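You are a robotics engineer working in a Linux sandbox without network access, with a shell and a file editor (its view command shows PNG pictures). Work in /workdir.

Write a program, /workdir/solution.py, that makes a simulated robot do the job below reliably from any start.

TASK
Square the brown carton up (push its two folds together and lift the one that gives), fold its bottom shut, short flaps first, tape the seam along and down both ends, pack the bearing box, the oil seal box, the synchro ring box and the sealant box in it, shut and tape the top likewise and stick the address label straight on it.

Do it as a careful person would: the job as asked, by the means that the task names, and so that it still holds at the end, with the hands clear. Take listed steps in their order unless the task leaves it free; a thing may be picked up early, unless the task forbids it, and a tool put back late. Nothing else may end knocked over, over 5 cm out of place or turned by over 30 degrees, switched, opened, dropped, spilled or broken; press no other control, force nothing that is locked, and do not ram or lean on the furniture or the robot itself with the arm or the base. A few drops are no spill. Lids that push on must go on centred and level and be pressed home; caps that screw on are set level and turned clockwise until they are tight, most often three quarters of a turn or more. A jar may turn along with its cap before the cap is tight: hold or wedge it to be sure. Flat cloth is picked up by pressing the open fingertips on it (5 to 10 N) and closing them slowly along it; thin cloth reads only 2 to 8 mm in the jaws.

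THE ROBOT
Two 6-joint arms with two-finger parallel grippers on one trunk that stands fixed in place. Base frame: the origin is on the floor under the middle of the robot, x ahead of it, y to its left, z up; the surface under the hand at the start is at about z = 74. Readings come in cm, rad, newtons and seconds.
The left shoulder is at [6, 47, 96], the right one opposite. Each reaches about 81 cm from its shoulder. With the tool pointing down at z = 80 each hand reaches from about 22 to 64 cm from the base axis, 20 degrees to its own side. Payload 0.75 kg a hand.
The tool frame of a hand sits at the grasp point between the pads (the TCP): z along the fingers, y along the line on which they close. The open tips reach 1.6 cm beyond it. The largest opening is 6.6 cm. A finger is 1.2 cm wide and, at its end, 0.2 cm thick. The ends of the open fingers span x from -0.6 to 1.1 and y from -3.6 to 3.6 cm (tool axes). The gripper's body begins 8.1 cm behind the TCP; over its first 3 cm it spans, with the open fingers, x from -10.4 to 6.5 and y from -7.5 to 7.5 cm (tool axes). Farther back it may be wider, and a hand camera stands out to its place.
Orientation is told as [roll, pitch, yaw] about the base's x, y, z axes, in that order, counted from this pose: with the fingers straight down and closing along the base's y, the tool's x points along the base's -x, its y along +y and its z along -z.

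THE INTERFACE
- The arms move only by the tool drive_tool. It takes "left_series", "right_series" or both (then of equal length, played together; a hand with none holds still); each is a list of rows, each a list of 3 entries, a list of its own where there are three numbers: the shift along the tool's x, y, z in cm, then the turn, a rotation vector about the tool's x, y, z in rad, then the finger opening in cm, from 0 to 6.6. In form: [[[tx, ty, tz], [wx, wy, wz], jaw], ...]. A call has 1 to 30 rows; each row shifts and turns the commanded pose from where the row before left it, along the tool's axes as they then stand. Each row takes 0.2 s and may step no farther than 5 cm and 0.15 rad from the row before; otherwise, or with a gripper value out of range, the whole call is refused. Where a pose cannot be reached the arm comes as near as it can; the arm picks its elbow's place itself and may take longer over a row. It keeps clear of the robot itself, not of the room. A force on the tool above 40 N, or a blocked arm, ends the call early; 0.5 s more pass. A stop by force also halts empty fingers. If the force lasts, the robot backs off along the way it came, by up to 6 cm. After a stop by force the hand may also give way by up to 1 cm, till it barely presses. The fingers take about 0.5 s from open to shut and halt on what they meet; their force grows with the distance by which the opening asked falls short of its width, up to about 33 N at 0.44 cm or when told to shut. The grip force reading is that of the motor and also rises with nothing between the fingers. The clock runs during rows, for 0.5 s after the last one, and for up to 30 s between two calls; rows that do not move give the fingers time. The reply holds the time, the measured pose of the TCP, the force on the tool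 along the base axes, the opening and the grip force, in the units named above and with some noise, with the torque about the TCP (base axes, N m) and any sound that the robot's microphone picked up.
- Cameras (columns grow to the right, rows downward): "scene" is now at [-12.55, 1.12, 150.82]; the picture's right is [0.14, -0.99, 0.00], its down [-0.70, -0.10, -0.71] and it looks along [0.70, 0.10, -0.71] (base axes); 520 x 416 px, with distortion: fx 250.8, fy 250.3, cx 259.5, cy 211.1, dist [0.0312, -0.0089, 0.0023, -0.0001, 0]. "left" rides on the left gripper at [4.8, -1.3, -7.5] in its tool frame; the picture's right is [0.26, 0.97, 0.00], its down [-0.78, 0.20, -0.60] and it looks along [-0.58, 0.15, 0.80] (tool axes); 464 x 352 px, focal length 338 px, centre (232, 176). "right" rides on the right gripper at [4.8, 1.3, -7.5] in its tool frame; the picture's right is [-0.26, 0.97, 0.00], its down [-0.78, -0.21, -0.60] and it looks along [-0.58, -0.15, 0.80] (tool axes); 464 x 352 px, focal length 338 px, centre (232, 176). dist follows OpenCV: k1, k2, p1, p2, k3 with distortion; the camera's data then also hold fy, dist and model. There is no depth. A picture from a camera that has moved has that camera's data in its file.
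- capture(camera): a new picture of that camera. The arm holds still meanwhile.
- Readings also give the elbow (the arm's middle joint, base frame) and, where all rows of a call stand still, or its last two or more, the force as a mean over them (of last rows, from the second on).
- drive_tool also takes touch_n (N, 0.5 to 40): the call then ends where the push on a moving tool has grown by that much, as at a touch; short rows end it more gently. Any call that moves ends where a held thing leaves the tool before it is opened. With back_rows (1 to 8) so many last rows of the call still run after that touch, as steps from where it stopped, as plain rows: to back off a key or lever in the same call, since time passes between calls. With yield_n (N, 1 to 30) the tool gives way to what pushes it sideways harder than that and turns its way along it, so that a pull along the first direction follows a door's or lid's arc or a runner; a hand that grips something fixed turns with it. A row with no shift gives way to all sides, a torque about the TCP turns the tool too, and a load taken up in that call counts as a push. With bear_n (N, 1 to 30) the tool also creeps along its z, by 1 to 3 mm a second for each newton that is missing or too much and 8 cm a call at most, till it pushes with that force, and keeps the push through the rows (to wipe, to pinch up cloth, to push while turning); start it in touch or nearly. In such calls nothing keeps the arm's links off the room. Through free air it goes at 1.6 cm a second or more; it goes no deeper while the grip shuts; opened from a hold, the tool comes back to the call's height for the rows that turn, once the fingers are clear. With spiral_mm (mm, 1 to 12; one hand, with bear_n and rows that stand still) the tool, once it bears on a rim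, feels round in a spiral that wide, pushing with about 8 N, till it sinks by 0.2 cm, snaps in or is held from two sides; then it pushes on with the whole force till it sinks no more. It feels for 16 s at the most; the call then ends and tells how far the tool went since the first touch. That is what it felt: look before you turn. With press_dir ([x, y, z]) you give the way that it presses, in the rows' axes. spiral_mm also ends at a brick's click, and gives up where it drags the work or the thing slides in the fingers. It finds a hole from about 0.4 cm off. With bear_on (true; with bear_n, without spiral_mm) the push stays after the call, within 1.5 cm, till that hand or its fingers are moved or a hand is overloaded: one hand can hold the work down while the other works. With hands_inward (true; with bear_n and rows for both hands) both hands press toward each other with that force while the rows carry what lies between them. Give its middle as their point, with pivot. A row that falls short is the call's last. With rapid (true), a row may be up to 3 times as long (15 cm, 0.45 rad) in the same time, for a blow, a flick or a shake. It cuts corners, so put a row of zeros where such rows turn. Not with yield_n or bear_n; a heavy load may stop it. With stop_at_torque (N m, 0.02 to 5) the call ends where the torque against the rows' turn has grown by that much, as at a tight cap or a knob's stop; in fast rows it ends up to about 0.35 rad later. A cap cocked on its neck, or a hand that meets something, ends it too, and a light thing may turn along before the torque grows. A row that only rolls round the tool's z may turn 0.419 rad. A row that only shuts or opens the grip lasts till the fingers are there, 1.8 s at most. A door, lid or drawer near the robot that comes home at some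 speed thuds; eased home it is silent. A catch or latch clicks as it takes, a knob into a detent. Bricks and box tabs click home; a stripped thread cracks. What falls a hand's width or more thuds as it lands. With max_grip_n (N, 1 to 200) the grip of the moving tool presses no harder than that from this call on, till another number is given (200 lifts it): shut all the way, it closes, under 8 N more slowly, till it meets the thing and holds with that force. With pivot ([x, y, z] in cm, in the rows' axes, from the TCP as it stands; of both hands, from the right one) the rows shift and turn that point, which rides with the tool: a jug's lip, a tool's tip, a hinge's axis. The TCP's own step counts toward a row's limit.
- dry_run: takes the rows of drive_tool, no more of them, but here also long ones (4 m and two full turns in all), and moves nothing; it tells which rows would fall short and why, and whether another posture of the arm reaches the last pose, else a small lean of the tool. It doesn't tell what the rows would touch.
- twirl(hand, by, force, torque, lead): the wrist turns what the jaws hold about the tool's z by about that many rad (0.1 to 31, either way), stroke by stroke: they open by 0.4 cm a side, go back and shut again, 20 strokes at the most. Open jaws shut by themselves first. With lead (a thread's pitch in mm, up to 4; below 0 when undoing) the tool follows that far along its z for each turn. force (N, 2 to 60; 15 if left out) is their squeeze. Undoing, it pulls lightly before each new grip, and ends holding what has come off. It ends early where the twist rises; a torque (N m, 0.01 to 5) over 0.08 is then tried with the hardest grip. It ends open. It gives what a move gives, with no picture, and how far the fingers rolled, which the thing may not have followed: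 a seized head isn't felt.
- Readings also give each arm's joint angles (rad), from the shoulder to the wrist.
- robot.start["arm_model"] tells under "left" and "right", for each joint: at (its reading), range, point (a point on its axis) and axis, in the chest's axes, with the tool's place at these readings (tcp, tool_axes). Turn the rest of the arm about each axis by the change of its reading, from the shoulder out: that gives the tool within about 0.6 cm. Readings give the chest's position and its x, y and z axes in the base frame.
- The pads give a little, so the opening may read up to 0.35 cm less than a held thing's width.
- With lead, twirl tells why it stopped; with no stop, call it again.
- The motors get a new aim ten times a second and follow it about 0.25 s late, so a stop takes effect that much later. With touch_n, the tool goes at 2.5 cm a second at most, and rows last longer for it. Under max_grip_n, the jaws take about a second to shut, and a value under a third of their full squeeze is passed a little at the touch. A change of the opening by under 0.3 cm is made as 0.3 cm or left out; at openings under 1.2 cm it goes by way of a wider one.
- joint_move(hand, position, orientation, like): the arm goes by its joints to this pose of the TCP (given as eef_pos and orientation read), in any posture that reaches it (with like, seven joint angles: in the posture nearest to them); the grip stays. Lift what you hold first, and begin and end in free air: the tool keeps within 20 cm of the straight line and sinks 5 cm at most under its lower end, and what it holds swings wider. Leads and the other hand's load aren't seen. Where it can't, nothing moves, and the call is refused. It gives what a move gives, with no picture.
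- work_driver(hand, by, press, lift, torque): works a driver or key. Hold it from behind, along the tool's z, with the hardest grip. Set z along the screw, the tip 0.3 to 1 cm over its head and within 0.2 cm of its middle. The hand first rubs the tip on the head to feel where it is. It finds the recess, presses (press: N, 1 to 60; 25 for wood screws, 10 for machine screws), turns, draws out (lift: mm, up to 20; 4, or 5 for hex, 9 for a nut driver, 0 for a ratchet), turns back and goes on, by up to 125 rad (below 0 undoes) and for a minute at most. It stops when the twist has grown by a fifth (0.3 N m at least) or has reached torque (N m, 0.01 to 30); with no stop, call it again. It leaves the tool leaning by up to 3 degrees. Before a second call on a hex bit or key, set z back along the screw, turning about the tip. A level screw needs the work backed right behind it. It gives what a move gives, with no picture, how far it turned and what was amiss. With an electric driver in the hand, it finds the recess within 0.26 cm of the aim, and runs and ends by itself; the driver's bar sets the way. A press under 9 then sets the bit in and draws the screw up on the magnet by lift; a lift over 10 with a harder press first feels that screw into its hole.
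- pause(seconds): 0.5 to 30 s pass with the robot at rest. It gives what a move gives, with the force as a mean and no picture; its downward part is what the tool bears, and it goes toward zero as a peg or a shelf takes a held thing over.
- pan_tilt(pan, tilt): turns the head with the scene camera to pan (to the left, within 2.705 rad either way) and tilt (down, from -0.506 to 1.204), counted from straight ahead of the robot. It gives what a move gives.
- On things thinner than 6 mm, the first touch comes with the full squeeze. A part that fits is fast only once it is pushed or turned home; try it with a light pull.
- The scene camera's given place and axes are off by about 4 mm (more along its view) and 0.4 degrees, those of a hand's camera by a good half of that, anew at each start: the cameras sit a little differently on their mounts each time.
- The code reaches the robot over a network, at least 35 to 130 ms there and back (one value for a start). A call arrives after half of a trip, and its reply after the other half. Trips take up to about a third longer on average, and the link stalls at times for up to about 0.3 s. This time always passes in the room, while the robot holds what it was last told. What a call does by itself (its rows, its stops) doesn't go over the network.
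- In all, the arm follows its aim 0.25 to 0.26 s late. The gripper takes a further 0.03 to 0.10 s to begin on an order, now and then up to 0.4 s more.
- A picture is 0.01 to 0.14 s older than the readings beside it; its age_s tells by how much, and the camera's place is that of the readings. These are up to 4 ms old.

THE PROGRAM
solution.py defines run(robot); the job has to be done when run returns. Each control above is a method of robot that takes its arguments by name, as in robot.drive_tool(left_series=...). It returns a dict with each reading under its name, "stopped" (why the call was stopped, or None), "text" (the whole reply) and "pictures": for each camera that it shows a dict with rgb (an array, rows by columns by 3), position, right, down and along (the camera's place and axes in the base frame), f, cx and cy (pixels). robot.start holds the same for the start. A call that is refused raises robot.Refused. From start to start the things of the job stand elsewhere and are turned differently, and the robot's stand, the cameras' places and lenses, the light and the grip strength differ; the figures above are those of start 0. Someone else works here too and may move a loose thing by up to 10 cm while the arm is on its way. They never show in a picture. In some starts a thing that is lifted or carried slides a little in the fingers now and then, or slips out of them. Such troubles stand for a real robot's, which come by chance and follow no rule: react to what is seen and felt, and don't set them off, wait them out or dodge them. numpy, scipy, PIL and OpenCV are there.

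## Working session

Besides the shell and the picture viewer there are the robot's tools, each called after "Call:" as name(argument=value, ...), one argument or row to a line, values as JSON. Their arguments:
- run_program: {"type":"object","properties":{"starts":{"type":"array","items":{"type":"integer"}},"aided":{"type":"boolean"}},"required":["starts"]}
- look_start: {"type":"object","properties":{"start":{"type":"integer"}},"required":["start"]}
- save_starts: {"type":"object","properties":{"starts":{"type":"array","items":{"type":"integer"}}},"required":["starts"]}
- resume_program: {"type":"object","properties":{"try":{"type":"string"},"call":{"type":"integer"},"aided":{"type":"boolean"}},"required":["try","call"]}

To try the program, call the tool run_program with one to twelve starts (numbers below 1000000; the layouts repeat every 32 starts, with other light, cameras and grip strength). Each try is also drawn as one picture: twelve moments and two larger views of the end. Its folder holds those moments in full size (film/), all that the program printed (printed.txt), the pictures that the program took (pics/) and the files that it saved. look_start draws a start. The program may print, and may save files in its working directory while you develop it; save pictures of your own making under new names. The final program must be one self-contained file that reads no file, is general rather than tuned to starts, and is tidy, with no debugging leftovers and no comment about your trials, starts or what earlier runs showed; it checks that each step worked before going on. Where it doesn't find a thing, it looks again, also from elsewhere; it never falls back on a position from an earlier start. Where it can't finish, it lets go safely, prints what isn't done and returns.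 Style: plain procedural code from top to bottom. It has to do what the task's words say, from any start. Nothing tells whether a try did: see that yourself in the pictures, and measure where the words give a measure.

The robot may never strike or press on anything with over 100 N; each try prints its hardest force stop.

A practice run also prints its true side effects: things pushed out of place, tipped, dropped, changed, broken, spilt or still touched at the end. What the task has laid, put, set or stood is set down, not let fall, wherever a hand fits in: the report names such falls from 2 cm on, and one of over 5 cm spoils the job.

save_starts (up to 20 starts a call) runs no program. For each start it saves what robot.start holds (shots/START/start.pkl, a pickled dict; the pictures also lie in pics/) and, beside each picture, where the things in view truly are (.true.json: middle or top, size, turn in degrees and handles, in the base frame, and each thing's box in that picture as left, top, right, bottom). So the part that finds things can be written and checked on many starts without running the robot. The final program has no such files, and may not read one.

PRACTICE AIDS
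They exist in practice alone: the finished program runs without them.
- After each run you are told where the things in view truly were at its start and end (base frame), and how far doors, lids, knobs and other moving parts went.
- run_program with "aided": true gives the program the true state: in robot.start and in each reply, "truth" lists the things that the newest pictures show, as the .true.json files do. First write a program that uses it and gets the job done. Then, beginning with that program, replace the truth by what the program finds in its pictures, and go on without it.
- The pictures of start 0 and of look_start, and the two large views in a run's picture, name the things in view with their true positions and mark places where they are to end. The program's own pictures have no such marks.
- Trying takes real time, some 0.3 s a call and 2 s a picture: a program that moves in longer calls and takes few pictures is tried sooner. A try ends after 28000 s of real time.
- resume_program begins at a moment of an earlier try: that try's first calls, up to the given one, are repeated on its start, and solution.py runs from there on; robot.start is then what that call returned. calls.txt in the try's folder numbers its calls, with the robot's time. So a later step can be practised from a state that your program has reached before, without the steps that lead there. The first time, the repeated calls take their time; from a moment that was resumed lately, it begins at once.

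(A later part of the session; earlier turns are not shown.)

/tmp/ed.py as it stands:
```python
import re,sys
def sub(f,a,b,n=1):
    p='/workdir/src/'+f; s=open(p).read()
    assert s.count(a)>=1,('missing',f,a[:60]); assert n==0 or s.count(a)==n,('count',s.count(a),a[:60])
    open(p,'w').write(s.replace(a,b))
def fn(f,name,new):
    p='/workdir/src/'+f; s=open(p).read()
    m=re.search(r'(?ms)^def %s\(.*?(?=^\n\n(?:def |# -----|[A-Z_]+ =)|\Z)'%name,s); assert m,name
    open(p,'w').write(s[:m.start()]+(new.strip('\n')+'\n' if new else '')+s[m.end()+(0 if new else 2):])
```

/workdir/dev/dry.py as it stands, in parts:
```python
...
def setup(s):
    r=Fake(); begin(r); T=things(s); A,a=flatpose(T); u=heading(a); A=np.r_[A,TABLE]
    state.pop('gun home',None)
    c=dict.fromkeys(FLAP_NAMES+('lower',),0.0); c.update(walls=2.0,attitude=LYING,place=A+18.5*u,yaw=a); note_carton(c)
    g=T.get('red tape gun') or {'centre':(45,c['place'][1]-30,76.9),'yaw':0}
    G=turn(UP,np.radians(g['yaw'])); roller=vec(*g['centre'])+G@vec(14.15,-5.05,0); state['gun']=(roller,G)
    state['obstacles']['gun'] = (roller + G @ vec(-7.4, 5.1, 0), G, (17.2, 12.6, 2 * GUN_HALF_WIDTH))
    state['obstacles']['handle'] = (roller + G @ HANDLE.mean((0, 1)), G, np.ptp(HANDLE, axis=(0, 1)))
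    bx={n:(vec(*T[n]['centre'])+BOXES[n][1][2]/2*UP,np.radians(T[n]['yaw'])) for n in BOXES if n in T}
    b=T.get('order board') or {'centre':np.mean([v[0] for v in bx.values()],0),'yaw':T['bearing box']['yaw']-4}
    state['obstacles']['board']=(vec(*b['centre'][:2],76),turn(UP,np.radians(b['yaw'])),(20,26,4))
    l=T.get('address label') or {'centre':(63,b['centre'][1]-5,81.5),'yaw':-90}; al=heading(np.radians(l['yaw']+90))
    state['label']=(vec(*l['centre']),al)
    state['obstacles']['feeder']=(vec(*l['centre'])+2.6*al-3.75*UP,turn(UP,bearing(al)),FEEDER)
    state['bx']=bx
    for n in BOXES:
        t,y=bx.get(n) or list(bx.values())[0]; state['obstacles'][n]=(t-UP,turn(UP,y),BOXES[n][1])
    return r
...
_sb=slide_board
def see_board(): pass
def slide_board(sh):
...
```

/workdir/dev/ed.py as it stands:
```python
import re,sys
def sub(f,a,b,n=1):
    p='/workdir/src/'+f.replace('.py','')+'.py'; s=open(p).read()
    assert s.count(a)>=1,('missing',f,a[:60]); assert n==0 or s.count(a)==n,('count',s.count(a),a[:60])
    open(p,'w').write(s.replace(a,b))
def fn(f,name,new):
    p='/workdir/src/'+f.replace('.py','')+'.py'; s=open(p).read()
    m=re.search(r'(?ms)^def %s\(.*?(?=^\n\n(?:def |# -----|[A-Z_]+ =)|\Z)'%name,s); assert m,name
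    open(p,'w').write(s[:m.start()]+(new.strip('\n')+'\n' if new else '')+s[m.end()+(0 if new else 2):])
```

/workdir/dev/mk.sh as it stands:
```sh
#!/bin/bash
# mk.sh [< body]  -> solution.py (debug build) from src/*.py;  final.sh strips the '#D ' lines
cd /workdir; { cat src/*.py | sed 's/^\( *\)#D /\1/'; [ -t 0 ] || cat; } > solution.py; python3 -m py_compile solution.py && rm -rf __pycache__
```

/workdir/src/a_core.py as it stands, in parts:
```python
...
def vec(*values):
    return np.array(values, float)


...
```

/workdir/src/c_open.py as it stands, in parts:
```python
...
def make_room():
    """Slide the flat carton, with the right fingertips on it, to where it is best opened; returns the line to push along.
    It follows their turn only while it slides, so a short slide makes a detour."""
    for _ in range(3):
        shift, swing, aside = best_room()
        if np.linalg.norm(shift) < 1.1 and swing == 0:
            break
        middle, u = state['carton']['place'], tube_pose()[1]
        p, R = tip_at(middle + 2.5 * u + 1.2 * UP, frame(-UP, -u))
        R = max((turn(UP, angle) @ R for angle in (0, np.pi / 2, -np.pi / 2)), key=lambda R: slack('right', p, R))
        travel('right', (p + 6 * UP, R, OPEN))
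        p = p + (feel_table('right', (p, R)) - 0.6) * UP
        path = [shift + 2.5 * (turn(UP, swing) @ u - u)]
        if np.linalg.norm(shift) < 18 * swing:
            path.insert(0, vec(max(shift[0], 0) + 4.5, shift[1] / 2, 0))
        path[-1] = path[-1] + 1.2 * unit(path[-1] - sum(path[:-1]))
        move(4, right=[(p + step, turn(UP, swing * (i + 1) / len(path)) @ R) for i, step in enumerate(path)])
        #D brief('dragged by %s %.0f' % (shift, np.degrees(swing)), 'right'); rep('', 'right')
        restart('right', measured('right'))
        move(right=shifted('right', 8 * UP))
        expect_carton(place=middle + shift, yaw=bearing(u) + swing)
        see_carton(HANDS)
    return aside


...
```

```bash
cd /workdir; cat src/e_tape.py src/f_pack.py
```

```text
# ---------------------------------------------------------------- taping
# state['hold'] tells how the right hand holds the gun, see grip_on_gun, and state['roller error'] how far
# the roller has been felt to lie ahead of where that puts it.

FLAT_HOLD = vec(18.4, -0.7, -0.7)


def with_gun(roller, G, *jaw):
    grip, axes = grip_on_gun(state['hold'])
    return (roller + G @ grip, G @ axes) + jaw


def gun_tipped(degrees, lift=0.0):
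    """The hand's pose with the gun tipped up on its roller end by so much, and drawn in from its place meanwhile."""
    roller, G = state['gun']
    angle, share = np.radians(degrees), min(1.0, degrees / 48)
    H = turn(UP, -share * bearing(G[:, 0])) @ G @ turn((0, 1, 0), angle) @ turn((1, 0, 0), angle)
    roller = roller + share * vec(50 - roller[0], max(-0.5 * (45 + roller[1]), -47 - roller[1]), 0)
    rest = 1.3 * np.hypot(*H[:2, 2]) - GUN_HALF_WIDTH + lift
    return with_gun(roller + rest * UP + GUN_HALF_WIDTH * H[:, 2], H)


def gun_over(along, up, lean=10, aside=0.0):
    """The hand's pose with the roller so far along and over the seam, and the gun leaning toward the robot."""
    (middle, f), angle = carton_pose(), np.radians(lean)
    x, y = f * np.sin(angle) - UP * np.cos(angle), f * np.cos(angle) + UP * np.sin(angle)
    roller = middle + along * f + (HEIGHT / 2 + CARD + up) * UP + aside * np.cross(UP, f) - state['roller error'] * y
    return with_gun(roller, np.stack([x, y, np.cross(x, y)], 1))


def carry_gun(poses, speed=8.0, pressing=()):
    for pose in poses:
        steer('right', [pose], speed, pressing)
        need(gap('right') > 1.5, 'the tape gun is not in the hand')


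def watch_gun():
    """Follow the gun where it slides or swings between the pads."""
    seen = see_handle(state['hold'] + state['handle bias'])
    if seen is not None:
        state['hold'] = seen - state['handle bias']


def lay_gun_down():
    """Tip the gun, which is reared up over its place, back on to its side and let go."""
    steer('right', [gun_tipped(degrees, 0.3) for degrees in (48, 36, 24, 12, 0)])
    set_jaw('right', 5.5)
    move(right=shifted('right', 12 * UP))
    #D print('gun back', true_of('red tape gun'))


def take_gun():
    """Grip the handle and rear the gun up on its roller, so that it doesn't swing down between the pads."""
    state.update({'hold': FLAT_HOLD, 'handle bias': np.zeros(3), 'roller error': 0.0})
    see_gun(['right'])
    travel('right', gun_tipped(0, 11) + (5.5,))
    before = state['gun']
    see_gun(['right'])
    need(np.linalg.norm(state['gun'][0] - before[0]) < 1.5, 'the tape gun has been moved')
    if np.linalg.norm(state['gun'][0] - state.setdefault('gun home', state['gun'])[0]) > 3.5:
        state['gun home'] = state['gun']
    if np.linalg.norm(state['goal']['right'][0] - gun_tipped(0, 11)[0]) > 3:
        travel('right', gun_tipped(0, 11))
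    steer('right', [gun_tipped(0, lift) for lift in (6, 4, 1.5, 0)])
    set_jaw('right', 0)
    need(1.5 < gap('right') < 2.7, 'the hand has missed the tape gun')
    carry_gun([gun_tipped(degrees) for degrees in (12, 24, 36, 48)])
    watch_gun()
    if state['hold'][1] > 1.3 and state.setdefault('regrips', 0) < 2:
        state['regrips'] += 1
        state['hold'][2] = state['hold'][1]
        lay_gun_down()
        raise Again('the tape gun has slid in the fingers')
    carry_gun([gun_tipped(58, 4), gun_over(9, 0, 10, -24), gun_over(14.5, -2, 10, -14)], 12)
    watch_gun()
    hold, share = see_held_gun(state['hold'])
    if share > 0.2:
        state.update({'hold': hold, 'handle bias': state['hold'] - hold})
    #D print('hold', hold, 'share %.2f' % share, 'bias', state['handle bias']); tape_st('hover')


def put_gun_back():
    state['gun'] = state['gun home']
    move(10, right=[gun_over(-12, 2, 30, -18), gun_over(2, 1, 20, -28), gun_tipped(48, 5)])
    correct('right')
    state['handle bias'] = vec(0, 0.5, 0.5)
    watch_gun()
    steer('right', [gun_tipped(48, 2)])
    state['hold'][2] = state['hold'][1]
    lay_gun_down()


def roll(*places, pressing=()):
    """Take the roller through places, as gun_over has them; tells whether tape was heard to come off the roll."""
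    state['heard'] = ''
    carry_gun([gun_over(*place) for place in places], 5, pressing)
    #D DBG['tape'] = DBG.get('tape', '') + ' %.0f,%.0f%s%s' % (*places[-1][:2], '+' * ('rip' in state['heard']), 'SNAP' * ('snap' in state['heard']))
    return 'rip' in state['heard']


def twist():
    """How far the roller trails, as the gun twists between the pads and forces them apart."""
    return np.clip(11 * (gap('right') - state['loose']), 0, 3.7)


def tape_wall(end, course):
    """Press the roller on the far (1) or near (-1) wall till the tape sticks, and roll it along a course of heights
    and leans. Returns how far along the carton the roller is aimed, and how far it seemed to be at the touch."""
    middle, f = carton_pose()
    push = lambda: twist() * (end > 0) + end * (measured('right')[0] - state['goal']['right'][0]) @ f
    for along in np.arange(12.2 if end > 0 else 13.4, 6.5, -0.6):
        if roll((end * along, *course[0]), pressing=[f]) or push() > (3.8 if end > 0 else 1.8):
            break
        stand_firm('left')
    touch = (held_gun(state['hold'])[0] - middle) @ f + twist()
    #D tape_st('wall')
    along -= 0.3
    for place in course[1:]:
        along -= 0.4 * (push() < (1.8 if end > 0 else 0.6))
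        roll((end * along, *place), pressing=[f])
        stand_firm('left')
    #D tape_st('on')
    return end * along, touch


def tape_top(stops):
    """Roll along the seam with the gun's weight on the roller, and with more where no tape comes off."""
    for along in stops:
        if not roll((along, ROLLER_RADIUS, top_lean(along)), pressing=[UP]) and twist() < 1.5:
            state['trim']['right'][2] = max(-2.0, state['trim']['right'][2] - 0.4)
        if along + twist() < -10.4:
            break
    #D tape_st('top')


def top_lean(along):
    return np.interp(along, (-10, 3, 9.5), (28, 21, 14))


def lay_tape():
    """Roll tape up the far wall, along the seam and down the near wall, while the left hand holds the carton.
    The roller leaves the carton at the edges, as the tape bridges a short way."""
    middle, f = carton_pose()
    n = np.cross(UP, f)
    roll((14.3, -4, 9, -6), (14, -4.6, 8), (13.4, -4.6, 7), (12.8, -4.6, 7))
    state['loose'] = gap('right')
    #D tape_st('beside')
    along, touch = tape_wall(1, [(up, 7) for up in (-4.6, -3.4, -2.2, -1.0)])
    roll((along + 0.7, 0.1, 7), pressing=[f])
    state['roller error'] = np.clip(LENGTH / 2 + ROLLER_RADIUS + 0.15 - touch, -1.5, 1.5)
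    #D print('roller error %.1f' % state['roller error'])
    roll((12.2, 1.0, 8), pressing=[f])
    roll((11.5, 2.6, 10), (9.6, 2.4, 13))
    #D tape_st('over')
    state['trim']['right'][2] = 0
    tape_top((9.3, 7.6, 5.5, 3.3, 1))
    beside = lambda up: tip_at(middle - 3 * f + 5.8 * n + (HEIGHT / 2 + CARD + up) * UP, tilted(-n, 0.95))
    move(6, left=[shifted('left', 8 * UP), beside(7)])
    state['trim']['left'][:3] = 0
    steer('left', [beside(3), beside(1.5)], 5)
    steer('left', [beside(0)], 5, [UP])
    press_down('left', 2.8)
    tape_top((-1.3, -3.7, -6.1, -8.4, -10.2, -11.2, -12.2, -13.2, -14.0))
    state['trim']['right'][2] += 1.0
    roll((-11.3, 2.2, 28), pressing=[UP])
    state['trim']['right'][2] = 1.5
    lean = next((lean for lean in (68, 65, 62, 59) if comfort('right', [gun_over(s, -2, lean) for s in (-15, -13.5, -12)]) > 0.06), 56)
    roll((-13.8, 2.2, 40), (-15.2, 1.2, 52), (-15.2, 0, lean))
    watch_gun()
    sag = twist() * 1.3
    roll((-15, sag - 2, lean), (-14, sag - 2, lean))
    #D tape_st('lean %d' % lean)
    along, _ = tape_wall(-1, [(sag - down, min(lean, most)) for down, most in ((2, 68), (3, 66), (4, 63), (4.8, 58))])
    state['heard'] = ''
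    for lean in (49, 40, 31, 23):
        if 'snap' not in state['heard']:
            roll((along + 0.3, -4.6, lean), pressing=[f])
    roll((-15, -4.5, 30), (-16.5, -4, 32, -4), (-16.5, -2, 35, -12))
    #D tape_st('away')


def tape_on(picture, points, across):
    """For points on the carton, whether they are redder than the card on either side."""
    middle, left, right = (sample(picture['chroma'], project(picture, points + side * across))[:, 0] for side in (0, 5, -5))
    return middle - np.minimum(left, right) > 0.06


def seam_taped(picture):
    """The share of the seam that tape covers."""
    middle, f = carton_pose()
    n, seam = np.cross(UP, f), middle + (HEIGHT / 2 + CARD) * UP + np.linspace(-10.4, 10.4, 27)[:, None] * f
    return min(tape_on(picture, seam + side * n, n).mean() for side in (-0.6, 0.6))


def check_tape():
    """See that the tape covers the seam and reaches down both ends."""
    picture = look()
    carton = find_carton(picture, {})
    need(carton, 'the flaps have come open')
    note_carton(carton)
    middle, f = carton_pose()
    n, top = np.cross(UP, f), middle + (HEIGHT / 2 + CARD) * UP
    tail = lambda end: top + end * (LENGTH / 2 + CARD) * f - np.linspace(0.8, 3.2, 7)[:, None] * UP
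    share = lambda end: max(tape_on(picture, tail(end) + side * n, n).mean() for side in (-1.2, 0, 1.2))
    #D print('tape seam %.2f near %.2f' % (seam_taped(picture), share(-1)))
    need(seam_taped(picture) > 0.9, 'the tape does not cover the seam')
    need(share(-1) > 0.8, 'the tape does not reach down the near end')
    travel('right', viewing('right', top + 19 * f - 14 * n + 5 * UP, tail(1)[-1]) + (OPEN,))
    picture = look('right')
    #D print('far tail %.2f' % share(1)); mark()
    need(share(1) > 0.7, 'the tape does not reach down the far end')


def hold_taped_flaps():
    """Put the left hand back on flaps that some tape keeps shut already."""
    holding = lambda press: on_long_flap('left', *carton_pose(), 90, press, *HOLDING)
    travel('left', holding(-5))
    confirm_carton()
    steer('left', [holding(-2.5), holding(-0.5)], 5, [UP])
    press_down('left')


def shut_and_tape():
    for hand in HANDS * bool(state['carton']['right'] > 80):
        park(hand)
    if state['carton']['right'] > 80 and seam_taped(look()) > 0.25:
        hold_taped_flaps()
    else:
        fold_flaps()
    persist(take_gun, hands=['right'])
    lay_tape()
    put_gun_back()
    move(8, left=shifted('left', 10 * UP))
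    for hand in HANDS:
        park(hand)
    check_tape()


# ---------------------------------------------------------------- packing

# Three boxes go on the carton's floor, so far along it, and the long one on top of the first two
SLOTS, UPPER_SLOT = (-6.3, 0.0, 6.5), -3.0


def splay_long_flaps():
    """Bend both long flaps outward at once, so that a hand passes between them. The right fingers hook theirs from
    above; the left ones, which have farther to reach, lie flatter and bear on the edge."""
    def on_flap(hand, share, above=0.0):
        tilt, press = (1.05, 1.5) if hand == 'left' else (0.45, 0.3)
        start = state['carton'][hand] + 9 * (hand == 'right')
        return on_long_flap(hand, *carton_pose(), start + share * (-44 - start), -above or press, -2, 2.0, FLAP, tilt)

    state['folds'].update(left=(-42, 9), right=(-42, 9))
    see_flaps()
    for hand in HANDS:
        travel(hand, on_flap(hand, 0, 5.5))
    confirm_carton()
    for hand in HANDS:
        steer(hand, [on_flap(hand, 0, above) for above in (3.5, 2)])
    for share in (0, 0.3, 0.55, 0.8, 1):
        move(6, **{hand: on_flap(hand, share) for hand in HANDS})
        for hand in HANDS:
            correct(hand, [UP], 0.5)
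        #D brief('splay', *HANDS)
    for share, above in ((0.6, 1), (0.5, 6)):
        move(6, **{hand: on_flap(hand, share, above) for hand in HANDS})
    expect_carton(left=-20, right=-22)
    see_flaps()
    need(max(state['carton']['left'], state['carton']['right']) < -10, 'the long flaps do not stay apart')


def ready_for_packing():
    persist(splay_long_flaps)
    if state['carton']['place'][1] > free_place(packing=True)[1] + 3:
        persist(slide_carton, free_place(packing=True), state['carton']['right'])
        see_flaps()


def gripping(top, yaw, size, tilt, off=0.0):
    """The pose that holds a box, given by the middle of its top; the box stands out by off on the camera's side."""
    return tip_at(top - off * heading(yaw) - min(size[2] - 0.75, 2.2) * UP, tilted(heading(yaw), tilt, np.pi))


def ease(hand, pose):
    """How comfortably a hand gets down to a pose; below 0 it doesn't."""
    p, R = pose[:2]
    return min(slack(hand, p, R), slack(hand, p + 7 * UP, R), 0.1 * clearance(hand, joints_for(hand, p + 3 * UP, R))[0], 0.25)


def grip_yaws(yaw, size):
    return yaw + np.arange(0, 2 * np.pi, np.pi / 2 if size[0] == size[1] else np.pi)


def relay_spot():
    """A free place on the table that both hands reach."""
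    spots = np.array([(x, y, TABLE) for x in np.arange(32, 46.0) for y in np.arange(-22, 14.0, 0.5)])
    room = [weight * (reach - np.linalg.norm(level(spots - SHOULDER[hand]), axis=1))
            for hand, weight, reach in (('right', 0.3, 57), ('left', 0.2, 66))]
    room += [plan_distance(spots, name) - margin for name, margin in (('board', 5), ('carton', 6))]
    return spots[np.min(room, 0).argmax()]


def need_box(name, held):
    if not held:
        state['fallen'].add(name)
        raise Again('the %s is not well in the hand' % name)


def pick(hand, name, top, yaw, size, tilt, off):
    """Take a box from above, by where the hand's own camera sees it."""
    above = lambda height: gripping(top + height * UP, yaw, size, tilt, off)
    depth = top[2] - above(0)[0][2] + TCP_TO_TIP
    travel(hand, above(depth + 6) + (OPEN,))
    steer(hand, [above(depth + 3.3), above(depth + 2.8)], 6)
    seen = see_box_closely(hand, name, top, yaw, size)
    #D print('pick', name, hand, 'top', top, 'close', seen and (seen[0] - top, np.degrees(seen[1] - yaw).round()), 'true', true_of(name)); mark()
    need(seen is not None and np.linalg.norm(seen[0] - top) < 3, 'the %s has been moved' % name)
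    top, yaw = level(seen[0]) + top[2] * UP, seen[1]
    steer(hand, [above(depth + height) for height in (1.8, 1.3, 1.0, 0.8, -0.5)] + [above(0)], 6)
    set_jaw(hand, 0)
    #D print('gap', gap(hand), true_of(name))
    need_box(name, abs(gap(hand) + 0.1 - size[1]) < 0.8)
    move(**{hand: shifted(hand, 7 * UP)})
    need_box(name, gap(hand) > 1.2)


def set_down(hand, name, pose, above):
    p, R = pose
    need_box(name, gap(hand) > 1.2)
    for z in (above - 1, 3, 1.2, 0.3, -0.2):
        if gap(hand) > 1.2:
            steer(hand, [(p + z * UP, R)])
    #D print('down', true_of(name))
    held = gap(hand)
    set_jaw(hand, min(OPEN, held + 1.7))
    move(**{hand: (p + above * UP, R)})
    need_box(name, held > 1.2)


def relay(name, top, yaw, size):
    """Bring a box within the right hand's reach."""
    spot = relay_spot() + size[2] * UP
    _, at_pick, at_spot, tilt = max(
        (min(ease('left', gripping(top, a, size, tilt)), ease('left', gripping(spot, b, size, tilt))) - 0.1 * abs(tilt), a, b, tilt)
        for tilt in (0, 0.15, -0.15, 0.3, -0.3, 0.45, -0.45) for a in grip_yaws(yaw, size) for b in np.arange(0, 6.2, np.pi / 4))
    #D print('relay', spot, round(_, 2), tilt)
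    pick('left', name, top, at_pick, size, tilt, 0.0)
    travel('left', gripping(spot + 7 * UP, at_spot, size, tilt))
    set_down('left', name, gripping(spot, at_spot, size, tilt), 7)
    park('left')


def in_carton(name):
    """Whether the right hand's camera, over the open carton, sees a box's colour on the carton's floor."""
    middle, f = carton_pose()
    if np.linalg.norm(level(measured('right')[0] - middle)) > 9:
        travel('right', viewing('right', middle + 27 * UP - 3 * f, middle) + (OPEN,))
    picture = look('right')
    floor = np.array([(x, y, -2.5) for x in np.arange(-10, 10.1, 0.5) for y in np.arange(-7, 7.1, 0.5)])
    seen = sample(coloured(picture, BOXES[name][0]), project(picture, middle + floor @ turn(UP, bearing(f)).T)).sum() / 4
    #D print('in carton', name, seen, true_of(name))
    return seen > 2.5


def slot_for(size):
    """Where a box goes along the carton, and how high what it lies on there is. A box on its edge goes where none
    comes on top."""
    if size[0] > 2 * size[1]:
        return UPPER_SLOT, max(state['packed'].get(slot, 2.0) for slot in SLOTS[:2])
    free = [slot for slot in SLOTS if slot not in state['packed']]
    return free[-1 if size[2] > size[1] else 0], 0.0


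def pack(name):
    if loose_box(look(), name) is None and in_carton(name):
        state['packed'][slot_for(BOXES[name][1])[0]] = BOXES[name][1][2]
        return
    for relayed in (False, True):
        top, yaw, size = see_box(name)
        along, rest = slot_for(size)
        off, lean = (1.2, 0.12) if abs(along) > 5 else (0.0, 0.0)
        ease_there, at_pick, tilt = max((ease('right', gripping(top, a, size, t, off)) - 0.2 * abs(t - lean), a, t)
                                        for t in lean + vec(0, -0.12, 0.12) for a in grip_yaws(yaw, size))
        #D print(name, top, size, 'right ease %.2f' % ease_there)
        if ease_there > 0.03 or relayed:
            break
        park('right')
        relay(name, top, yaw, size)
    pick('right', name, top, at_pick, size, tilt, off)
    for _ in range(2):
        see_carton()
        middle, f = carton_pose()
        place = level(middle) + along * f + (TABLE + 2 * CARD + rest + size[2]) * UP
        pose = gripping(place, bearing(f if along > 0 else -f), size, lean, off)
        above = TABLE + 21 + size[2] - place[2]
        if np.linalg.norm(measured('right')[0] - pose[0] - above * UP) > 3:
            travel('right', (pose[0] + above * UP, pose[1]))
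    set_down('right', name, pose, above)
    need(in_carton(name), 'the %s is not in the carton' % name)
    state['packed'][along] = size[2]
```

```bash
cd /workdir; cat > /tmp/edit.py <<'E'
exec(open('/workdir/dev/ed.py').read())
sub('c_open','''            path.insert(0, vec(max(shift[0], 0) + 4.5, shift[1] / 2, 0))
''','''            nearer, farther = min(shift[0], 0) - 4.5, max(shift[0], 0) + 4.5
            path.insert(0, vec(nearer if middle[0] + nearer > 34 else farther, shift[1] / 2, 0))
''')
E
python3 /tmp/edit.py; sed -i "s/^def see_board(): pass/def see_board(): pass/; s/state.pop('gun home',None)/state.pop('gun home',None); state.pop('board home',None)/" dev/dry.py; timeout 250 python3 dev/dry.py 5 9 20 23 31 1; dev/mk.sh <<E
LENIENT=True
E
rm -rf /tmp/src_094; cp -r src /tmp/src_094
```

```text
5 | fold:r far@d200 -0.02 | [ 41.2 -11. ]
9 | p3:clr0.4 | [ 39.2 -15.5]
20 | fold:r far@d200 -0.02 | [ 41.2 -11. ]
23 | label:clr0.2 | [ 39. -17.]
31 | fold:r far@d200 -0.02 | [ 41.2 -11. ]
1 | fold:r far@d200 -0.02 | [ 41.2 -11. ]
```

```bash
cd /workdir; free -m; nproc; ls -la runs/092_start4/log.pkl; (for i in $(seq 1 70); do sleep 60; echo $(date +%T) $(free -m | sed -n 2p) $(uptime | sed 's/.*load/load/'); done > /tmp/mem.log 2>&1 &) ; du -sh runs; df -h /workdir | tail -1
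```

```text
               total        used        free      shared  buff/cache   available
Mem:            3984         361        3535          13         317        3622
Swap:              0           0           0
2
-rw-r--r-- 1 agent agent 7249581 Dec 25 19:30 runs/092_start4/log.pkl
1.8G	runs
/dev/vda        252G  3.3G   78G   4% /
```

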